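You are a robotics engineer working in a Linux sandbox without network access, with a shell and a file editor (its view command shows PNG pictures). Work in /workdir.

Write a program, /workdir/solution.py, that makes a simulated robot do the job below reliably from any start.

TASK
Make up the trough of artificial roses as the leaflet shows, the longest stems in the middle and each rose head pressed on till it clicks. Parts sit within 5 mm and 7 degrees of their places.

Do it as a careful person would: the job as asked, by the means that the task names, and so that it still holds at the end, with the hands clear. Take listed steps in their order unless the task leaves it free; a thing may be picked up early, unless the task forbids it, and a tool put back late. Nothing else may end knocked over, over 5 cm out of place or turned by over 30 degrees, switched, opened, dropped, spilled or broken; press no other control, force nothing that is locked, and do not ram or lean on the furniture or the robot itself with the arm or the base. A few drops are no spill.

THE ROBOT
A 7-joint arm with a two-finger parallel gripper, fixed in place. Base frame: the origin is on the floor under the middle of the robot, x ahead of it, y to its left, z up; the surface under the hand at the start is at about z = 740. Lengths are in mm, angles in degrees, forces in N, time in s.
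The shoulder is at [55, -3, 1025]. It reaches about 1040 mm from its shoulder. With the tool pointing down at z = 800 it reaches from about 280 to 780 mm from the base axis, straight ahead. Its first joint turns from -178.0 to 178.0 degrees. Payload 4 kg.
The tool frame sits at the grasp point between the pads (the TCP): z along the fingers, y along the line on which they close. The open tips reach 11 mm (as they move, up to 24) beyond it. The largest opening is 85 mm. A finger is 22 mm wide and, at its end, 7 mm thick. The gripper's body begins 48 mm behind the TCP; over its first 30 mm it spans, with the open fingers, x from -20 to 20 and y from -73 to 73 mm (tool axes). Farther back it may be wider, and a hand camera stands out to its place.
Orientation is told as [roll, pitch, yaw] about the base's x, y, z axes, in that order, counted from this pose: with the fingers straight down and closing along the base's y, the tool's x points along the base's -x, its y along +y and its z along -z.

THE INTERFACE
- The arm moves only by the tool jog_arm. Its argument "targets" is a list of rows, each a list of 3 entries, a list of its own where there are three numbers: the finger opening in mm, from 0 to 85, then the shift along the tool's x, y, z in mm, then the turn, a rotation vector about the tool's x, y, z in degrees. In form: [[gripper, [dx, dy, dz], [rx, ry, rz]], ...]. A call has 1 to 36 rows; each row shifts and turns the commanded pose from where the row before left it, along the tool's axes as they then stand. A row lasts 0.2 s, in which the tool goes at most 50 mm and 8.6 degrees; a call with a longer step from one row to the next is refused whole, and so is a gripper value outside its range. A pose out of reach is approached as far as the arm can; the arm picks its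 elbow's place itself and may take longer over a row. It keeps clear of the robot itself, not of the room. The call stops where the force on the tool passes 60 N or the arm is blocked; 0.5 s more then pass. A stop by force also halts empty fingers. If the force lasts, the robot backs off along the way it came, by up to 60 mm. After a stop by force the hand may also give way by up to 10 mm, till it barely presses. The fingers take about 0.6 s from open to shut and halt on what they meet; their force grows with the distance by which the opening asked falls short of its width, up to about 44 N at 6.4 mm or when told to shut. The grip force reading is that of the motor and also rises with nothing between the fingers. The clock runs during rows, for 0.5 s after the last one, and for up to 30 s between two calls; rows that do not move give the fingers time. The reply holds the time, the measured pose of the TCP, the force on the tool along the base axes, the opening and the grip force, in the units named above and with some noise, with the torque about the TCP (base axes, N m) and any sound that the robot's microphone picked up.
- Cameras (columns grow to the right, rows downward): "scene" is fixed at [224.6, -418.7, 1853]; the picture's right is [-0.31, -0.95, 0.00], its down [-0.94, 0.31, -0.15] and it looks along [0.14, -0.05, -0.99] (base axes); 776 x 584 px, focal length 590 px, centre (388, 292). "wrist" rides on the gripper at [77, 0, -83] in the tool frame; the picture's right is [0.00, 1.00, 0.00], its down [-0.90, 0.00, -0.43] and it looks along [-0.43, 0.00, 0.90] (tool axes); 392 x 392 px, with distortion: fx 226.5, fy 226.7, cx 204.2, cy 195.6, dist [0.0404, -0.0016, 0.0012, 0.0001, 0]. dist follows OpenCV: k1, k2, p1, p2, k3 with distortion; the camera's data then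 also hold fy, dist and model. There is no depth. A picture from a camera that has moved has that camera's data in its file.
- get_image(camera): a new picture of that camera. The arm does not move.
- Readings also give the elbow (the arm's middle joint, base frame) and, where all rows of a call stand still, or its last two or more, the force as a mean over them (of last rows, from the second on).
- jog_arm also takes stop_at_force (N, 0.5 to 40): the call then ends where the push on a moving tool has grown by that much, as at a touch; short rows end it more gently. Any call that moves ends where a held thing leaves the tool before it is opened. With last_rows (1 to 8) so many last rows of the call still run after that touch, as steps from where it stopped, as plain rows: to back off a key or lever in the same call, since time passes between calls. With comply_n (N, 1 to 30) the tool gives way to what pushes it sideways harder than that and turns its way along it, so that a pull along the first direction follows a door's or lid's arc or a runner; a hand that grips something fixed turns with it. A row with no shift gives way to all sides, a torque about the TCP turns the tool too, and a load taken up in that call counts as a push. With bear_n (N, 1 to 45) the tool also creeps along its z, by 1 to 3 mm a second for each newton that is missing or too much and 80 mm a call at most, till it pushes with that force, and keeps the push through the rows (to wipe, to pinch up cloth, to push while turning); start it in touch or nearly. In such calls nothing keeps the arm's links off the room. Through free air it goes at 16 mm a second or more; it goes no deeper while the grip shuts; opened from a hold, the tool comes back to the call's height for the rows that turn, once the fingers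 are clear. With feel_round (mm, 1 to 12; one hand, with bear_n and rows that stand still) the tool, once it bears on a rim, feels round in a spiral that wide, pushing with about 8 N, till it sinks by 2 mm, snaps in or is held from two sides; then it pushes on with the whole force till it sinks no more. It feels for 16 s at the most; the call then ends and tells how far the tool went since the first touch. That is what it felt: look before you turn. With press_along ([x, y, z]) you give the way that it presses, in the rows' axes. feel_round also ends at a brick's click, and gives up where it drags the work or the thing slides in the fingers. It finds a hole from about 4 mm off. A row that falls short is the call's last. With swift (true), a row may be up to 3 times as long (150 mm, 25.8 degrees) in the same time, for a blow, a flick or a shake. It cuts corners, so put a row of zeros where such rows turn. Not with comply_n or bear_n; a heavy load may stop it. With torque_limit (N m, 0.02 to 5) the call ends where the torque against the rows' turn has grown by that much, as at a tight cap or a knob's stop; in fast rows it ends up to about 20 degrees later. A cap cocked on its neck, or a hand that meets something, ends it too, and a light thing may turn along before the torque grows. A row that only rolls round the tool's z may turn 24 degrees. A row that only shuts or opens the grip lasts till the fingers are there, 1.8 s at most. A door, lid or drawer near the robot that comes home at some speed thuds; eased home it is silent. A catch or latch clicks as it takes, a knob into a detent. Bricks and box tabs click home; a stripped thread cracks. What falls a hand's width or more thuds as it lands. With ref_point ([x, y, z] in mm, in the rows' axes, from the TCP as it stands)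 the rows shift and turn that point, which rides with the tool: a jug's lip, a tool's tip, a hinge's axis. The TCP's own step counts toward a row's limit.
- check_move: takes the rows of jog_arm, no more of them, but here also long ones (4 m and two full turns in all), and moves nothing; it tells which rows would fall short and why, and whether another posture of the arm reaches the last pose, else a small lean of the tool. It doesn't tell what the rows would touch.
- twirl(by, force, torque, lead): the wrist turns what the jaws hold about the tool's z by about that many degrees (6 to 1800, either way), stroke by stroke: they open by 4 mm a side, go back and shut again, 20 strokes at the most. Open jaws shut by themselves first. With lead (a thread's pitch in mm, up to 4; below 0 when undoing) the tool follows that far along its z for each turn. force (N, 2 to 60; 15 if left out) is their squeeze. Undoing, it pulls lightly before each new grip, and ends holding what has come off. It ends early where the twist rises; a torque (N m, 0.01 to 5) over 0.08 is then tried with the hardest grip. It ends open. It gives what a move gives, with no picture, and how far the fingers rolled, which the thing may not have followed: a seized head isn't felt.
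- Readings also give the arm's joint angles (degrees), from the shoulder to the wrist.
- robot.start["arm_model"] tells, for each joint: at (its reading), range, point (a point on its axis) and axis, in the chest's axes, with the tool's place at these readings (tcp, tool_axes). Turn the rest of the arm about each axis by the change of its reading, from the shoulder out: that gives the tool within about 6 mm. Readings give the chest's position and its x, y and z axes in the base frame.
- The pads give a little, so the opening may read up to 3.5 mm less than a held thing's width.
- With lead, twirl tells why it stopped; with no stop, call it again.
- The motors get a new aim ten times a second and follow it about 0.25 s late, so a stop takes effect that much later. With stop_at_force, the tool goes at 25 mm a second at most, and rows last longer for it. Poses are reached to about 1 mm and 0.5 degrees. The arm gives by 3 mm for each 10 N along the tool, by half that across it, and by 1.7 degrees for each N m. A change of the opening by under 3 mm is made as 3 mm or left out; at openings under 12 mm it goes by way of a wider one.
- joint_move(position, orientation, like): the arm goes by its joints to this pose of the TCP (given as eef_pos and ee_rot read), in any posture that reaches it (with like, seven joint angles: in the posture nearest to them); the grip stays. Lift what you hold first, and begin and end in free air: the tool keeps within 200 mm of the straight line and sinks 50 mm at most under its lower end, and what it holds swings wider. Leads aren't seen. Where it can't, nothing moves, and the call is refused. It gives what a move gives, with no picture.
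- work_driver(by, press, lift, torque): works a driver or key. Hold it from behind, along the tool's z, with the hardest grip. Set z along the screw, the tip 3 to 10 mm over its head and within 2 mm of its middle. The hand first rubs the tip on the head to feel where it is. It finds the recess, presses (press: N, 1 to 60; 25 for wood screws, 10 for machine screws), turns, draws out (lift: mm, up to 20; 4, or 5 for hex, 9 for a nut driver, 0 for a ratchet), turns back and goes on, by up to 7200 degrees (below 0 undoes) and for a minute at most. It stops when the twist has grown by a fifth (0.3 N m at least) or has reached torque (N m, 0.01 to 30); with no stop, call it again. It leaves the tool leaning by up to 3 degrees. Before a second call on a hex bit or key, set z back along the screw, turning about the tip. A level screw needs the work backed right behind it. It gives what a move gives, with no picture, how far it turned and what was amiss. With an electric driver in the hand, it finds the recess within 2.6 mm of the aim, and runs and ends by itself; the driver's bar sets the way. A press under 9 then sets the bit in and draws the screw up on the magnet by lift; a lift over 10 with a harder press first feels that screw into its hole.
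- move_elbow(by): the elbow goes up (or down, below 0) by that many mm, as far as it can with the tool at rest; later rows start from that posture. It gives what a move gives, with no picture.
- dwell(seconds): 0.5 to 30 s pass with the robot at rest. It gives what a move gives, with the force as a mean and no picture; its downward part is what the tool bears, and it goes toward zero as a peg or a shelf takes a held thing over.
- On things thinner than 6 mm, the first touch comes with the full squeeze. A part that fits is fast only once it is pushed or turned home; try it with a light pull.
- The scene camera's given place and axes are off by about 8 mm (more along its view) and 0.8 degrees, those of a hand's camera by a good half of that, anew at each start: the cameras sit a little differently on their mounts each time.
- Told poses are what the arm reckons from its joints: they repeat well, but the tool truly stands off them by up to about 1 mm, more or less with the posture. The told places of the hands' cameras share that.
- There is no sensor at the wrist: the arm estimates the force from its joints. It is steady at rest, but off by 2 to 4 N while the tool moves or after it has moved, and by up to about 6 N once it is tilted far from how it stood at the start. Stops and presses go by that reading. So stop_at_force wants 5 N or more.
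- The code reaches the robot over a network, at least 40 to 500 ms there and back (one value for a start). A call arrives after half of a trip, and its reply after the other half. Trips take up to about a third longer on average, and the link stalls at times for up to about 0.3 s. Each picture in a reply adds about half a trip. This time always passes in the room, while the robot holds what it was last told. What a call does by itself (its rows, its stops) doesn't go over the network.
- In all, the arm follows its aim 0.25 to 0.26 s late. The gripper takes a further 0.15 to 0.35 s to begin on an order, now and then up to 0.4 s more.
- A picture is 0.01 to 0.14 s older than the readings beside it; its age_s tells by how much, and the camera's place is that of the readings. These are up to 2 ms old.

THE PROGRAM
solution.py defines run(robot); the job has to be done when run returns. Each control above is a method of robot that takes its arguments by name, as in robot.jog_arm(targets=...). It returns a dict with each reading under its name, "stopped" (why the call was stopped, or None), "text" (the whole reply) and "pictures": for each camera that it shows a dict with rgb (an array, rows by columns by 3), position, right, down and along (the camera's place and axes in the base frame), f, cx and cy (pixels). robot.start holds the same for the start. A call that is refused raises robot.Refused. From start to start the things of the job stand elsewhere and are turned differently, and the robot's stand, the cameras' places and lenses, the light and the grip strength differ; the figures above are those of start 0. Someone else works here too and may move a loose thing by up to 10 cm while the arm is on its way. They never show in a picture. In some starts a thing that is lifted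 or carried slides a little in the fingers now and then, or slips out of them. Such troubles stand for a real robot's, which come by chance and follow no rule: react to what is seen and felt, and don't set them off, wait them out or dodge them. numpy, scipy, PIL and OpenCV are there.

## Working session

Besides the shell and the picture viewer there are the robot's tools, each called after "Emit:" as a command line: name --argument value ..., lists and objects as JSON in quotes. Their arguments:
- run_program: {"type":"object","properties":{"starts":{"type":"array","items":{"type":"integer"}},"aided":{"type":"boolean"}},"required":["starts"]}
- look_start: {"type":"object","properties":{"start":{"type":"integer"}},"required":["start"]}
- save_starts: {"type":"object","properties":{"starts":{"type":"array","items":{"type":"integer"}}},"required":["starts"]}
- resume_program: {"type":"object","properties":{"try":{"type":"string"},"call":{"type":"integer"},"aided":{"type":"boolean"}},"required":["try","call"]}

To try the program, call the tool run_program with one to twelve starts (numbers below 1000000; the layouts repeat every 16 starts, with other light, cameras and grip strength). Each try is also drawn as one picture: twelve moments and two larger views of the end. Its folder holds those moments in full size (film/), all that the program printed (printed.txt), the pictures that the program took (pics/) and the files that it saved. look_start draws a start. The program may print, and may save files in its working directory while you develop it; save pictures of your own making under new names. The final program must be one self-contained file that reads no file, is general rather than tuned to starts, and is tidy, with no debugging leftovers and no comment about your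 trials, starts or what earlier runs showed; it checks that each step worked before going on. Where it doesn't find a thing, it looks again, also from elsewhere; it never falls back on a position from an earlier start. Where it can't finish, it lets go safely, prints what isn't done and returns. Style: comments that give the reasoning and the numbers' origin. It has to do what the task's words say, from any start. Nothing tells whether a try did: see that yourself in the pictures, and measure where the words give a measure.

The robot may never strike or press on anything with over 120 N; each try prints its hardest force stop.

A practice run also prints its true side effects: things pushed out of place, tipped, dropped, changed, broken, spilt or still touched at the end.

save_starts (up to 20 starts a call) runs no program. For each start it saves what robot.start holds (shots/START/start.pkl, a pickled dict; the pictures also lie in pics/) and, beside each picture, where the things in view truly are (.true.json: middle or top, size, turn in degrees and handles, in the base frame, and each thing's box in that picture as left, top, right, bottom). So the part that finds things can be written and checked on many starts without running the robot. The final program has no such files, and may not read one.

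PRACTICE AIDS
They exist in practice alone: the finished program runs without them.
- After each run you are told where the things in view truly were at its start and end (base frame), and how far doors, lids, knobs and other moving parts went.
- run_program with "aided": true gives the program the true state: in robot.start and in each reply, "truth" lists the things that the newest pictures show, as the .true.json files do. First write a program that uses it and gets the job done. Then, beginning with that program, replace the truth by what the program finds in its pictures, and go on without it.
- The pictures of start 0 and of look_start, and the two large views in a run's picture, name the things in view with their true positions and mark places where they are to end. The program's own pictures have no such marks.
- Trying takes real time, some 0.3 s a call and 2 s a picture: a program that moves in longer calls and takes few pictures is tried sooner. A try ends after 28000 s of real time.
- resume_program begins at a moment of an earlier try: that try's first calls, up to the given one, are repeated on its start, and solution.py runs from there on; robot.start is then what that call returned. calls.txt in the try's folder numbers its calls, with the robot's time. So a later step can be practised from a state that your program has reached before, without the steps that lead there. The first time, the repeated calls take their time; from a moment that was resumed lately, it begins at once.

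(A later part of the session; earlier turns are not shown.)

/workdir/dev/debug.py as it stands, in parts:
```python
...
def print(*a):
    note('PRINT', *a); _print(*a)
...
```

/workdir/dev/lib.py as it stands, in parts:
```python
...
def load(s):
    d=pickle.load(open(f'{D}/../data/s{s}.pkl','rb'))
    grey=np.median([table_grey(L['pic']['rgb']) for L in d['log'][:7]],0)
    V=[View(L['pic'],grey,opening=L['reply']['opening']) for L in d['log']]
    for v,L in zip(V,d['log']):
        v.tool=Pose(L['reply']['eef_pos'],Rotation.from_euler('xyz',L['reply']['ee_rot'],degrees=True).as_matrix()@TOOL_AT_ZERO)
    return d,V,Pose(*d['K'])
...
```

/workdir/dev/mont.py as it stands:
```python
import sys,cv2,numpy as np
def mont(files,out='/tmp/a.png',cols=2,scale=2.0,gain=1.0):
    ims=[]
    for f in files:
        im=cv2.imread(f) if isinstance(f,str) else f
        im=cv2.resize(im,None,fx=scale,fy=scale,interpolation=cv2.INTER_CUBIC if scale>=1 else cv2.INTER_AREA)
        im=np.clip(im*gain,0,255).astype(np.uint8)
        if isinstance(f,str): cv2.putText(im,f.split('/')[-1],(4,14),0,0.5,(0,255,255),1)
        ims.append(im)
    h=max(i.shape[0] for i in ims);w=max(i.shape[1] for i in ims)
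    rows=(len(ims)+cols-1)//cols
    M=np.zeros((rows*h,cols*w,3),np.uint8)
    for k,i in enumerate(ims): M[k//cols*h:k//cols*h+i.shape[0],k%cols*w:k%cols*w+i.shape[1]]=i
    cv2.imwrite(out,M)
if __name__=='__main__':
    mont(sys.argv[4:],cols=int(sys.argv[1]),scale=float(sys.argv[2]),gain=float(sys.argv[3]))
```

View /workdir/runs/040_start154/film.png

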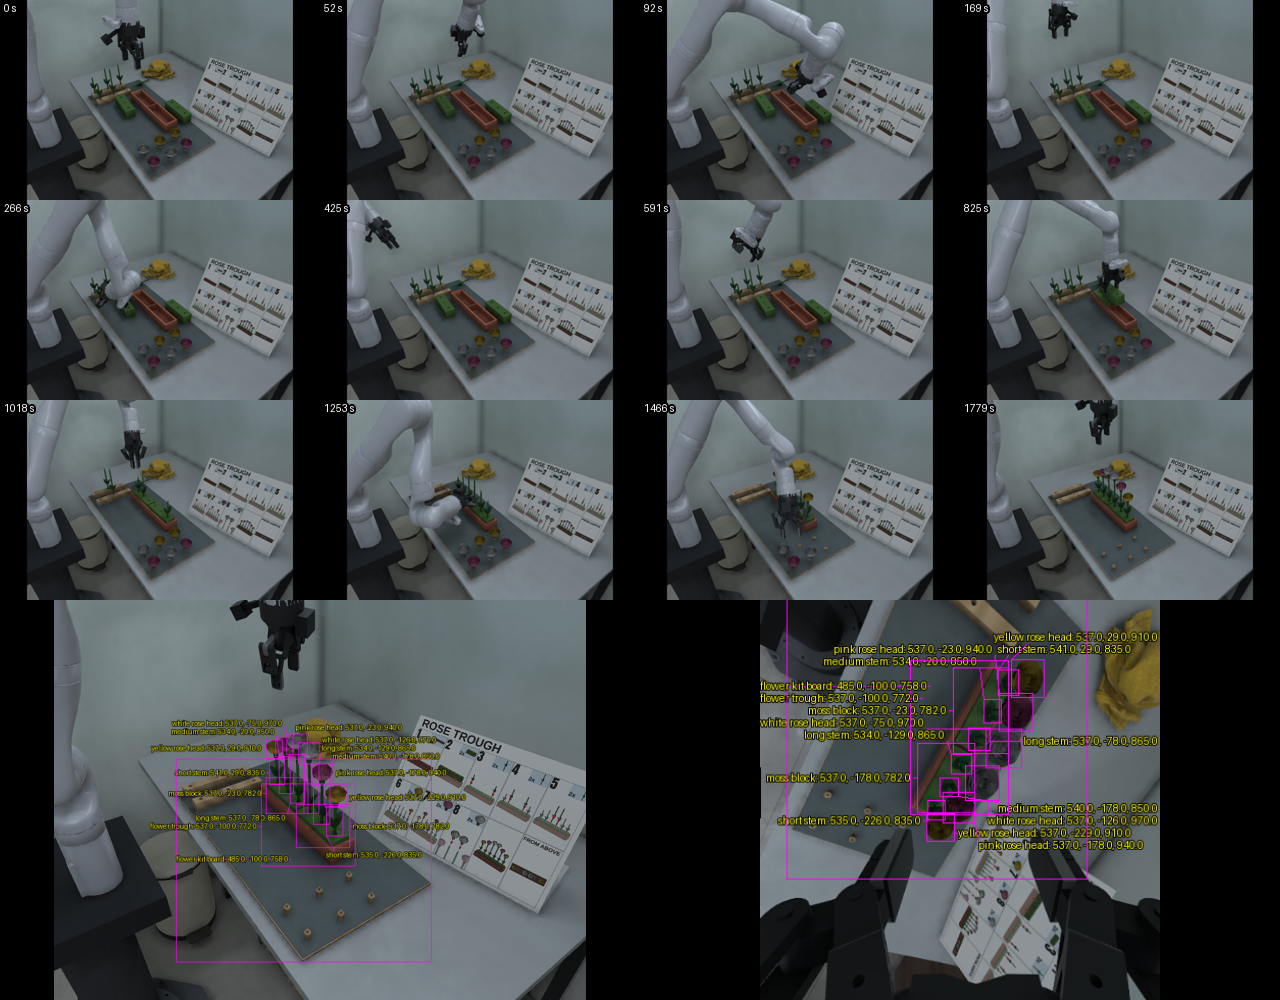

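```bash
cd /workdir && python3 dev/mont.py 6 0.62 1.25 $(ls runs/040_start154/pics/*_wrist.png | sed -n 2,37p) && cp /tmp/a.png /tmp/a154.png; python3 - <<'EOF'
import json,glob,numpy as np
for f in sorted(glob.glob('/workdir/runs/040_start154/pics/*_wrist.json'))[1:37]:
    j=json.load(open(f)); p=np.array(j['position']); a=np.array(j['along']); g=p+a*(760-p[2])/a[2]
    print(f[-14:-11],p.round().astype(int).tolist(),g[:2].round().astype(int).tolist(),end=' | ')
EOF
```

```text
004 [480, -255, 1252] [705, -166] | 008 [522, -341, 1230] [497, -446] | 010 [476, -344, 1230] [451, -449] | 013 [521, -296, 1229] [495, -401] | 015 [558, -203, 1229] [407, -44] | 018 [517, -221, 1229] [366, -63] | 020 [540, -162, 1229] [388, -4] | 023 [539, 37, 1230] [525, 323] | 026 [516, -2, 1230] [502, 285] | 028 [500, 60, 1230] [486, 346] | 033 [494, 143, 1194] [505, 54] | 040 [412, -315, 1194] [573, -45] | 043 [579, -346, 1193] [502, -52] | 046 [616, -46, 1121] [414, 256] | 051 [521, 366, 1169] [463, 100] | 057 [244, 263, 1122] [582, 173] | 067 [362, -42, 1124] [497, 209] | 072 [492, -354, 1021] [523, 121] | 076 [492, -354, 1020] [522, 121] | 081 [605, 224, 1150] [354, 140] | 086 [296, 385, 1104] [470, -171] | 092 [173, 159, 1099] [474, 190] | 096 [173, 159, 1098] [474, 190] | 005 [535, -395, 894] [373, -395] | 012 [514, 16, 1060] [329, -300] | 014 [592, -38, 1060] [410, -355] | 016 [590, 18, 1053] [416, -286] | 028 [582, -39, 1231] [422, -169] | 032 [400, -101, 859] [351, -492] | 037 [557, -306, 888] [340, -310] | 040 [457, -321, 895] [292, -319] | 047 [468, -56, 1059] [470, -424] | 049 [586, -44, 1060] [586, -404] | 051 [535, -20, 1051] [537, -376] | 063 [550, -73, 1229] [437, -332] | 067 [422, -179, 994] [545, 238] | 
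```

View /tmp/a154.png

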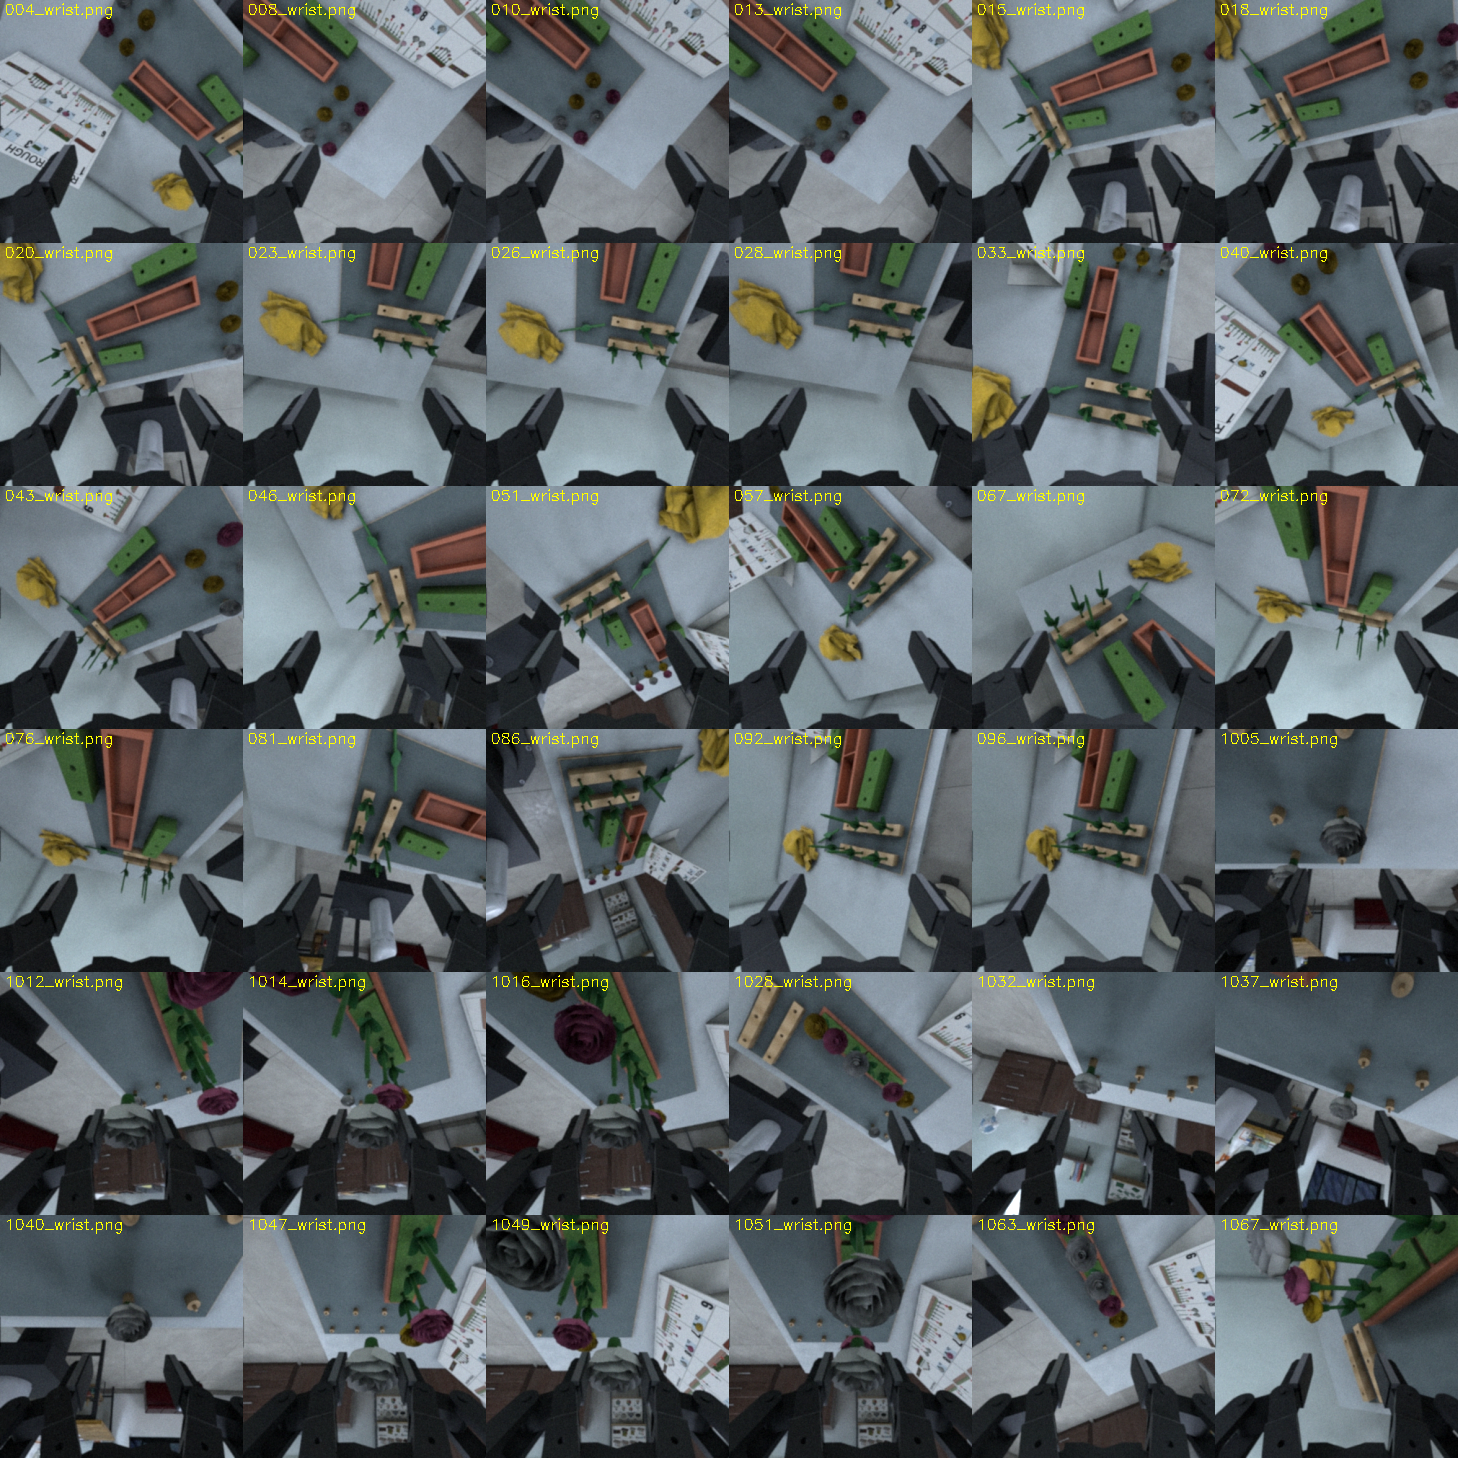

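```bash
cd /workdir && cp solution.py dev/solution_040_final.py && cp -r dev/parts dev/parts_040 && dev/build.sh && cat dev/lib.py | head -50; sed -n '/    def traces/,/^def find_racks/p' dev/parts/50_things.py | head -90; sed -n 1,75p dev/parts/30_view.py
```

```text
2594 solution.py
import glob,pickle,sys,os
D=os.path.dirname(os.path.abspath(__file__))
for f in sorted(glob.glob(D+'/parts/*.py')): exec(compile(open(f).read(),f,'exec'),globals())
sys.path.insert(0,D)
from mont import mont
def load(s):
    d=pickle.load(open(f'{D}/../data/s{s}.pkl','rb'))
    grey=np.median([table_grey(L['pic']['rgb']) for L in d['log'][:7]],0)
    V=[View(L['pic'],grey,opening=L['reply']['opening']) for L in d['log']]
    for v,L in zip(V,d['log']):
        v.tool=Pose(L['reply']['eef_pos'],Rotation.from_euler('xyz',L['reply']['ee_rot'],degrees=True).as_matrix()@TOOL_AT_ZERO)
    return d,V,Pose(*d['K'])
def draw(v,pts=(),scale=2,col=(0,255,255),im=None,px=False):
    if im is None: im=cv2.resize(np.clip(v.raw[:,:,::-1]*1.3,0,255).astype(np.uint8),None,fx=scale,fy=scale,interpolation=cv2.INTER_CUBIC)
    if len(pts):
        for q in (pts if px else v.project(np.array(pts))).reshape(-1,2):
            if np.all(np.isfinite(q)) and np.all(np.abs(q)<2000): cv2.circle(im,tuple(np.int32(((q+0.5)*scale-0.5)*16)),12,col,-1,cv2.LINE_AA,4)
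    return im
def loadrun(name):
    d=pickle.load(open(f'{D}/../runs/{name}/log.pkl','rb')); L=d['log'][-1]
    V=[View(l['pic'],L['grey'],Pose(*L['fix']),l['reply']['opening']) for l in d['log']]
    for v,l in zip(V,d['log']):
        if 'zeros' in l: v.screws=l['screws']; v.told=Pose().nudged(L['zeros']@v.screws)@v.told
        v.tool=v.told@NOMINAL_MOUNT.inverse(); v.reply=l['reply']; v.truth=l.get('truth')
        v.read=Pose(l['reply']['eef_pos'],Rotation.from_euler('xyz',l['reply']['ee_rot'],degrees=True).as_matrix()@TOOL_AT_ZERO)
    return d,V
def truths(d,word): return [t for t in d['start']['truth'] if word in t['name']]
def centre(th):
    if isinstance(th,Stem): return th.pose((0,0,th.length/2))
    if isinstance(th,Block): return th.pose.p
    return th.pose((0,0,22))
def compare(things,T):
    out=[]
    for th in things:
        t=min(T,key=lambda t:norm(centre(th)-t['centre']))
        out.append(f"{th.name[:4]}{'' if t['name']==th.name else '!!'+t['name']} d{norm(centre(th)-t['centre']):.1f} t{angle(th.pose.z,UP):.0f}/{t['tilt']:.0f} q{getattr(th,'q',0):.2f} s{np.round(getattr(th,'s',0),2 if isinstance(th,Block) else 0)}")
    return f'{len(things)}/{len(T)} '+' | '.join(out)
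def thing_of(s):
    k,p,R,x=s; P=Pose(p,R)
    return Trough(P) if k=='Trough' else Block(P) if k=='Block' else Stem(P,x) if k=='Stem' else Head(P,x,749.0)
def topmap(K,sets,size=(700,500),scale=1):
    im=np.zeros((size[1]*2*scale//1,size[0]*2*scale//1,3),np.uint8)
    for pts,col in sets:
        for q in K.local(pts): cv2.circle(im,(int((q[0]+size[0])*scale),int((size[1]-q[1])*scale)),1,col,-1)
    return im
def show_edges(v,th,reach=3,scale=2,im=None):
    im=draw(v,scale=scale,im=im)
    for e in th.edges(v,reach):
        if len(e.points): draw(v,th.pose(e.points),scale,(0,255,255),im); draw(v,e.pixels,scale,(255,0,255),im,px=True)
    return im
    def traces(witnesses, table, solids):
        """Points outside the solids at which the pictures agree on a stem's green."""
        points = []
        for view in witnesses.views:
            rays = view.rays(np.argwhere(view.mask("stem"))[::2, ::-1])
            tried = (view.pose.p + rays[:, None] * np.arange(90, 750, 2.5)[:, None]).reshape(-1, 3)
            tried = tried[(tried[:, 2] > table - 5) & (tried[:, 2] < table + 240)]
            points.append(tried[witnesses.presence(tried) > 0])
        points = 2.0 * np.unique(np.rint(np.vstack(points) / 2), axis=0)
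        return points[distance(solids, points) > 5]

    @classmethod
    def find(cls, views, table, hole_floor, solids, known, rng):
        """The stems other than the known ones, and green points left over; solids are the other things."""
        witnesses = Witnesses(views, "stem", table + 55)
        points = cls.traces(witnesses, table, solids)
        stems, misses = list(known), 0
        while misses < 8:
            for stem in stems:
                witnesses.explain(stem.pose(stem.balls()[:, :3]), 1.3 * stem.balls()[:, 3])
            points = points[witnesses.presence(points, 3) > 0]
            if len(points) < 20:
                break
            line = first = longest_line(points, rng)
            for reaches in ((5, 4, 3), (4, 3), (3, 2)):
                stem, score = cls.along(witnesses, line, hole_floor)
                stem.screens = solids + shapes_of(stems) + [Slab(stem.pose.p[2] + 24)] * int(stem.pose.z[2] > 0.9)
                agreed = stem.refine(views, reaches)
                line = stem.pose.nudged((0, 0, stem.length / 2, 0, 0, 0))
            if score > 0.4 * stem.length and agreed > 0.66:
                stems.append(stem)
            else:
                misses += 1
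                points = points[Rod(first((0, 0, -90)), first((0, 0, 90)), 3).distance(points) > 0]
        return stems[len(known):], points


def longest_line(points, rng):
    """A pose whose z runs through the points for as long as can be, with its origin amid them."""
    best = (0, Pose(points[0]))
    sample = points[rng.permutation(len(points))[:2500]]
    for a in sample[rng.integers(len(sample), size=60)]:
        near = sample[norm(sample - a) < 190] - a
        ends = near[norm(near) > 45]
        if len(ends) == 0:
            continue
        ways = unit(ends[rng.integers(len(ends), size=40)])
        along = ways @ near.T
        on_line = np.sum(near ** 2, axis=1) - along ** 2 < 3 ** 2
        filled = np.zeros((len(ways), 80), bool)
        filled[np.nonzero(on_line)[0], np.int32(along[on_line] / 5 + 40)] = True
        # The best unbroken stretch: a gap takes twice its length off.
        total = np.cumsum(np.where(filled, 1, -2), axis=1)
        stretch = (total - np.minimum.accumulate(total, axis=1)).max(axis=1)
        k = stretch.argmax()
        if stretch[k] > best[0]:
            best = (stretch[k], Pose(a + np.median(along[k, on_line[k]]) * ways[k], axes(ways[k], UP)))
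    line, reach = best[1], 2.5 * best[0] + 20
    # That line may cut through leaves at a slant: draw it to the middles of slices, the slimmest above all.
    for radius in (12, 12, 10, 10, 8, 8):
        local = line.local(points)
        local = local[(norm(local[:, :2]) < radius) & (np.abs(local[:, 2]) < reach)]
        slices = np.unique(np.rint(local[:, 2] / 6), return_inverse=True)[1]
        if slices.max(initial=0) > 5:
            slope, offset = np.polyfit(local[:, 2], local[:, :2], 1, w=1 / np.bincount(slices)[slices].clip(60))
            line = line @ Pose((*offset, 0), axes((*slope, 1), EX))
    return line


class Head:
    """A rose head. Its pose is the mouth of its socket, with z toward the bloom."""

    HEIGHT, WIDTH, OPENINGS = 44, 44, (62, 54)
    BLUR, PIVOTS = 0.5, (0,)
    SOCKET = 11                                 # how much of a stem it takes in
    # How it may rest, by its tilt and the mouth's height over the surface: on its peg, which is 14
    # thick, or else on the calyx, on both calyx and bloom, on the bloom's side, or upside down.
    RESTS = ((0, 16), (0, 0), (57, 5.5), (90, 22), (180, 44))
    BLOOM = np.array([15 * heading(a) + z * UP for a in range(0, 360, 45) for z in (27, 36)])

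    def __init__(self, pose, colour, surface):
        self.pose, self.colour, self.surface, self.screens = pose, colour, surface, []
        self.on_peg = pose.p[2] > surface + 8

    @property
    def name(self):
        return f"{self.colour} rose head"

    @property
    def LOOK(self):

# ---------------------------------------------------------------------------------------------
# Pictures
# ---------------------------------------------------------------------------------------------
# Hue range, least and most saturation of each material, once the table top is balanced to grey.
COLOURS = {
    "pink": (-40, -8, 0.28, 1), "clay": (3, 20, 0.40, 1), "wood": (22, 42, 0.16, 0.55),
    "yellow": (35, 52, 0.50, 1), "olive": (76, 107, 0.28, 1), "leaf": (112, 155, 0.20, 1),
    "green": (62, 160, 0.18, 1), "any": (-60, 160, 0.14, 1),
}


def grown(mask, pixels):
    return cv2.dilate(np.uint8(mask), cv2.getStructuringElement(cv2.MORPH_ELLIPSE, (2 * pixels + 1,) * 2)) > 0


def camera_pose(picture):
    R = np.column_stack([picture["right"], picture["down"], picture["along"]])
    return Pose(picture["position"], Rotation.from_matrix(R).as_matrix())


def table_grey(rgb):
    """The colour of the table top: that of the brighter of the nearly colourless pixels."""
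    smooth = cv2.GaussianBlur(rgb.astype(np.float32), (0, 0), 1)
    high, low = smooth.max(axis=2), smooth.min(axis=2)
    plain = high - low < 0.3 * high
    return np.median(smooth[plain & (high >= np.percentile(high[plain], 80))], axis=0)


class View:
    """A picture with its camera. fix is the true camera's pose within the told one."""

    def __init__(self, picture, grey=None, fix=Pose(), opening=None):
        self.told, self.fix, self.opening = camera_pose(picture), fix, opening
        self.focal = np.array([picture["f"], picture.get("fy", picture["f"])])
        self.centre = np.array([picture["cx"], picture["cy"]])
        self.dist = np.array(picture.get("dist", np.zeros(5)), float)
        self.raw = picture["rgb"]
        self.screens = []                       # the shape of what the hand held
        self.size = np.array(self.raw.shape[1::-1])
        self.balance(table_grey(self.raw) if grey is None else grey)

    def balance(self, grey):
        self.rgb = cv2.GaussianBlur((self.raw / grey).astype(np.float32), (0, 0), 0.7)
        self.masks = {}

    @property
    def pose(self):
        return self.told @ self.fix

    @property
    def greenness(self):
        """About 0 on grey and on wood, 0.12 on a stem. It is linear, so blur does not shift its edges."""
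        return self.rgb @ np.float32([-0.5, 1, -0.5])

    def mask(self, colour):
        if colour in self.masks:
            return self.masks[colour]
        if colour == "moss":                    # a stem in front of wood looks olive too, but is narrow
            found = ndimage.binary_opening(self.mask("olive"), np.ones((9, 9)))
            found = grown(found, 3) & self.mask("green")
        elif colour == "stem":
            beside = grown(self.mask("moss"), 2) & grown(~self.mask("green"), 3)
            found = self.mask("green") & ~beside & (self.mask("leaf") | ~self.mask("moss"))
        else:
            hue, saturation, value = cv2.split(cv2.cvtColor(self.rgb, cv2.COLOR_RGB2HSV))
            low, high, least, most = COLOURS[colour]
            found = (((hue - low) % 360 <= high - low) & (saturation >= least) & (saturation <= most)
                     & (saturation * value > 0.03))
            if colour in ("green", "any"):      # blurred into the light table, a thin stem is too pale for that
                found |= (self.greenness > 0.05) & ~grown(self.mask("yellow"), 2)
            found &= self.unmasked()
        self.masks[colour] = found
        return found
```

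Emit:
run_program --starts '[154,146]' --aided true

```text
start 154: the program ran to its end; ended at 1102 s after 715 calls; force stops 0; side effects: none; picture: runs/041_start154/film.png
truly, at the start (base frame, mm): moss block middle [432.0, -5.0, 774.0], turned -96.0 degrees; moss block middle [628.0, -195.0, 774.0], turned -90.0 degrees; short stem middle [354.0, 195.0, 815.0], turned -90.0 degrees; medium stem middle [432.0, 196.0, 831.0], turned -90.0 degrees; long stem middle [633.0, 169.0, 764.0], turned 111.0 degrees; long stem middle [431.0, 121.0, 846.0], turned -90.0 degrees; medium stem middle [512.0, 196.0, 831.0], turned -90.0 degrees; short stem middle [354.0, 120.0, 815.0], turned -90.0 degrees; yellow rose head middle [430.0, -320.0, 787.0], turned -90.0 degrees; pink rose head middle [510.0, -395.0, 787.0], turned -90.0 degrees; white rose head middle [350.0, -320.0, 787.0], turned -90.0 degrees; white rose head middle [430.0, -395.0, 787.0], turned -90.0 degrees; pink rose head middle [350.0, -395.0, 787.0], turned -90.0 degrees; yellow rose head middle [510.0, -320.0, 787.0], turned -90.0 degrees; flower trough middle [537.0, -100.0, 772.0], turned -90.0 degrees; flower kit board middle [485.0, -100.0, 758.0], turned -90.0 degrees
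truly, at the end (base frame, mm): moss block middle [538.0, -23.0, 782.0], turned -90.0 degrees; moss block middle [537.0, -178.0, 782.0], turned -90.0 degrees; short stem middle [536.0, 25.0, 835.0], turned 154.0 degrees; medium stem middle [536.0, -27.0, 850.0], turned 149.0 degrees; long stem middle [534.0, -128.0, 865.0], turned 115.0 degrees; long stem middle [542.0, -74.0, 865.0], turned -85.0 degrees; medium stem middle [541.0, -178.0, 850.0], turned -90.0 degrees; short stem middle [534.0, -227.0, 835.0], turned 59.0 degrees; yellow rose head middle [537.0, -229.0, 910.0], turned -45.0 degrees; pink rose head middle [538.0, -23.0, 940.0], turned -75.0 degrees; white rose head middle [537.0, -126.0, 970.0], turned 0.0 degrees; white rose head middle [538.0, -75.0, 970.0], turned -30.0 degrees; pink rose head middle [538.0, -178.0, 940.0], turned -45.0 degrees; yellow rose head middle [538.0, 29.0, 910.0], turned -90.0 degrees; flower trough middle [537.0, -100.0, 772.0], turned -90.0 degrees; flower kit board middle [485.0, -100.0, 758.0], turned -90.0 degrees
The trough is made up.
pics 164 calls 715 cpu 57 wall 1290 clock 1102.0

start 146: the program ran to its end; ended at 1022 s after 674 calls; force stops 0; side effects: none; picture: runs/041_start146/film.png
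truly, at the start (base frame, mm): moss block middle [472.0, -214.0, 774.0], turned 24.0 degrees; moss block middle [683.0, -510.0, 765.0], turned -119.0 degrees; short stem middle [600.0, -42.0, 815.0], turned -135.0 degrees; medium stem middle [656.0, -96.0, 831.0], turned -135.0 degrees; long stem middle [660.0, -208.0, 845.0], turned -135.0 degrees; long stem middle [603.0, -149.0, 846.0], turned -135.0 degrees; medium stem middle [713.0, -153.0, 831.0], turned -135.0 degrees; short stem middle [547.0, -95.0, 815.0], turned -135.0 degrees; yellow rose head middle [290.0, -460.0, 787.0], turned -135.0 degrees; pink rose head middle [293.0, -569.0, 787.0], turned -135.0 degrees; white rose head middle [233.0, -403.0, 787.0], turned -135.0 degrees; white rose head middle [237.0, -513.0, 787.0], turned -135.0 degrees; pink rose head middle [180.0, -456.0, 787.0], turned -135.0 degrees; yellow rose head middle [346.0, -516.0, 787.0], turned -135.0 degrees; flower trough middle [521.0, -380.0, 772.0], turned -135.0 degrees; flower kit board middle [484.0, -343.0, 758.0], turned -135.0 degrees
truly, at the end (base frame, mm): moss block middle [576.0, -325.0, 782.0], turned -135.0 degrees; moss block middle [467.0, -434.0, 782.0], turned -135.0 degrees; short stem middle [429.0, -474.0, 835.0], turned 150.0 degrees; medium stem middle [471.0, -435.0, 850.0], turned -87.0 degrees; long stem middle [504.0, -402.0, 865.0], turned 177.0 degrees; long stem middle [543.0, -360.0, 865.0], turned -54.0 degrees; medium stem middle [573.0, -323.0, 850.0], turned 45.0 degrees; short stem middle [610.0, -287.0, 835.0], turned 58.0 degrees; yellow rose head middle [430.0, -471.0, 910.0], turned -136.0 degrees; pink rose head middle [576.0, -326.0, 940.0], turned -75.0 degrees; white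 rose head middle [504.0, -398.0, 970.0], turned -90.0 degrees; white rose head middle [540.0, -362.0, 970.0], turned -75.0 degrees; pink rose head middle [468.0, -435.0, 940.0], turned -105.0 degrees; yellow rose head middle [613.0, -289.0, 910.0], turned 45.0 degrees; flower trough middle [521.0, -380.0, 772.0], turned -135.0 degrees; flower kit board middle [484.0, -343.0, 758.0], turned -135.0 degrees
The trough is made up.
pics 155 calls 674 cpu 82 wall 1270 clock 1022.2
```

```bash
cd /workdir && cat runs/040_start154/pics/046_wrist.json | head -c 700; echo; head -3 runs/041_start154/notes.txt | cut -c1-200; grep -A16 "survey table" runs/041_start154/notes.txt | head -17 | cut -c1-130; sed -n 1,100p runs/040_start154/calls.txt | awk '{printf "%s:%s%s ", $1, $2, substr($4,1,1)}'; echo; sed -n '/    def calibrate/,/^def relief/p' dev/parts/40_eye.py
```

```text
{"position": [615.5, -46.1, 1120.6], "right": [-0.3266, -0.8065, -0.4928], "down": [-0.8592, 0.0361, 0.5102], "along": [-0.3938, 0.5901, -0.7049], "f": 226.5, "cx": 204.2, "cy": 195.6, "fy": 226.7, "dist": [0.0404, -0.0016, 0.0012, 0.0001, 0], "model": "radial", "age_s": 0.041}
[92|p29] measure 0 [26, 27, 28, 29] white rose head err[0.3 0.3 0.6] t0.0/0 q0.86 moved 16.4
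[92|p29] survey table 740.6 zeros [-0.    0.02 -0.01  0.02  0.    0.03  0.  ] missing [] 
    trough err[ 0.3 -0.5  0.6] t0.0/0 
[92|p29] survey table 740.6 zeros [-0.    0.02 -0.01  0.02  0.    0.03  0.  ] missing [] 
    trough err[ 0.3 -0.5  0.6] t0.0/0 
    moss block err[ 2.   0.1 -2.8] t4.7/0 
    moss block err[-0.3  0.3 -0. ] t1.2/0 
    long stem err[-0.5 -0.9 -2.8] t101.8/101 
    medium stem err[-3.7 -0.6 -0. ] t2.0/2 
    long stem err[-3.2 -0.3  0.1] t1.7/2 
    medium stem err[-3.7 -0.8  0.1] t2.2/2 
    short stem err[-3.6 -0.8  1. ] t0.2/0 
    short stem err[-3.4 -0.5  1. ] t0.6/0 
    pink rose head err[-0.6 -1.6  0.6] t0.0/0 
    yellow rose head err[ 1.1 -1.4  0.6] t0.0/0 
    pink rose head err[-0.7 -1.9  0.6] t0.0/0 
    white rose head err[ 2.  -4.7  0.6] t0.0/0 
    yellow rose head err[2.6 2.4 0.6] t0.0/0 
    white rose head err[0.3 0.3 0.6] t0.0/0
[92|p29] ===== seat_block 0 clock 127.6
1:1.2j 2:2.1m 3:3.8j 4:4.0g 5:7.3j 6:10.9j 7:11.1g 8:12.2j 9:12.4g 10:13.7j 11:13.9g 12:16.5j 13:16.6g 14:17.8j 15:17.9g 16:19.3j 17:19.4g 18:20.9j 19:22.6j 20:22.7g 21:23.9j 22:24.0g 23:25.4j 24:25.6g 25:26.8j 26:28.2j 27:29.2m 28:29.4g 29:31.6j 30:32.6j 31:33.7j 32:35.1j 33:36.5m 34:36.6g 35:40.7j 36:40.9g 37:51.6j 38:51.9g 39:53.4j 40:54.9j 41:56.6j 42:56.7g 43:59.7j 44:61.1m 45:64.0j 46:65.5m 47:65.6g 48:68.2j 49:69.8j 50:71.5j 51:73.2j 52:75.3j 53:77.2j 54:78.1m 55:78.3g 56:87.2j 57:90.5j 58:92.2m 59:92.3g 60:93.3j 61:94.2m 62:94.4g 63:101.7j 64:103.3j 65:105.2j 66:105.3g 67:107.8j 68:109.7j 69:110.6m 70:110.8g 71:121.2j 72:122.8m 73:126.1j 74:127.0m 75:127.2g 76:128.2j 77:129.1m 78:129.3g 79:140.7j 80:143.3j 81:145.2j 82:147.2j 83:149.9j 84:151.9j 85:152.9m 86:153.0g 87:154.2j 88:154.3g 89:155.6j 90:155.8g 91:158.5j 92:159.9j 93:161.6j 94:161.7g 95:162.8j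 96:163.0g 97:164.3j 98:164.5g 99:168.9j 100:169.1g 
    def calibrate(self, views, trough):
        """Finds how the camera truly sits and how the joints misread; tells whether the edges then agree.

        The trough's rim, seen with the arm in different postures, must stay in one place, and
        the fingers must show where they are known to be.
        """
        self.grey = np.median([table_grey(view.raw) for view in views], axis=0)
        for view in views:
            view.balance(self.grey)
        hand = copy.copy(views[0])
        hand.told, hand.opening, hand.masks = NOMINAL_MOUNT, None, {}
        fingers = np.mean([view.rgb.mean(axis=2) for view in views], axis=0)
        outline = finger_outline(views[0].opening)
        # The camera may sit 10 mm off, 20 px at the fingers: first try every shift, in steps of 1 mm.
        hand.fix, shifts = Pose(), grid(*[np.arange(-16, 17)] * 3).reshape(-1, 1, 3)
        normal = hand.normals(*outline)[1]
        pixels = hand.pixels(NOMINAL_MOUNT.local(outline[0]) - shifts)
        fall = hand.at(fingers, pixels - normal) - hand.at(fingers, pixels + normal)
        x = np.r_[shifts[np.clip(fall, -0.05, 0.05).sum(axis=1).argmax(), 0], np.zeros(16)]
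        start, told = trough.pose, [view.told for view in views]

        def adopt(x):
            self.fix = hand.fix = Pose().nudged(x[:6])
            trough.pose, self.arm.zeros = start.nudged(x[6:12]), x[12:]
            for view, pose in zip(views, told):
                view.fix, view.told = self.fix, self.arm.righted(pose, view.screws)

        def residuals(x):
            adopt(x)
            return np.concatenate([e.errors(trough.pose) for e in rim] + [3 * own.errors(Pose())])

        for reach in (9, 7, 5, 4, 3, 3, 2, 2):
            adopt(x)
            rim = [e for view in views for e in trough.edges(view, reach)]
            own = Edges(hand, Pose(), fingers, outline, 2.5, 0.01)
            # 0.05 degrees at a joint make the millimetre by which the tool may be off.
            x = solve(residuals, x, (8, 8, 8, 1, 1, 1) + trough.GIVE + (0.05,) * 7, reach / 4)
            for view in views:
                view.masks = {}
        adopt(x)
        agreed = min(agreement(rim, trough.pose), agreement([own], Pose())) > 0.6
        if not agreed:
            adopt(0 * x)
        self.arm.mount, self.arm.aim = NOMINAL_MOUNT @ self.fix, self.last.told @ NOMINAL_MOUNT.inverse()
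        return agreed


def relief(views):
```

```bash
cd /workdir && ls dev dev/parts runs | tail -80 && cmp solution.py dev/solution_040_final.py; cp dev/solution_040_final.py solution.py && cmp solution.py dev/solution_040_final.py && echo same && wc -l solution.py
```

```text
030_start109
030_start110
030_start111
031_start105
031_start106
031_start112
031_start113
031_start114
031_start115
031_start116
031_start117
031_start118
031_start120
031_start121
031_start125
032_start11
032_start119
032_start120
032_start121
032_start122
032_start123
032_start124
032_start126
032_start127
032_start128
032_start129
032_start130
033_start100
033_start101
033_start102
033_start103
033_start104
033_start105
033_start107
033_start109
033_start111
033_start112
033_start113
033_start130
034_start100
034_start101
034_start106
034_start111
034_start114
034_start130
035_start101
035_start106
035_start111
036_start131
036_start132
036_start133
036_start134
036_start135
036_start136
036_start137
036_start138
036_start139
036_start140
036_start141
036_start142
037_start133
037_start136
037_start137
037_start138
038_start137
039_start137
040_start143
040_start144
040_start145
040_start146
040_start147
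040_start148
040_start149
040_start150
040_start151
040_start152
040_start153
040_start154
041_start146
041_start154
same
2413 solution.pycmp: EOF on ‘dev/solution_040_final.py’ after byte 125194, line 2413
```

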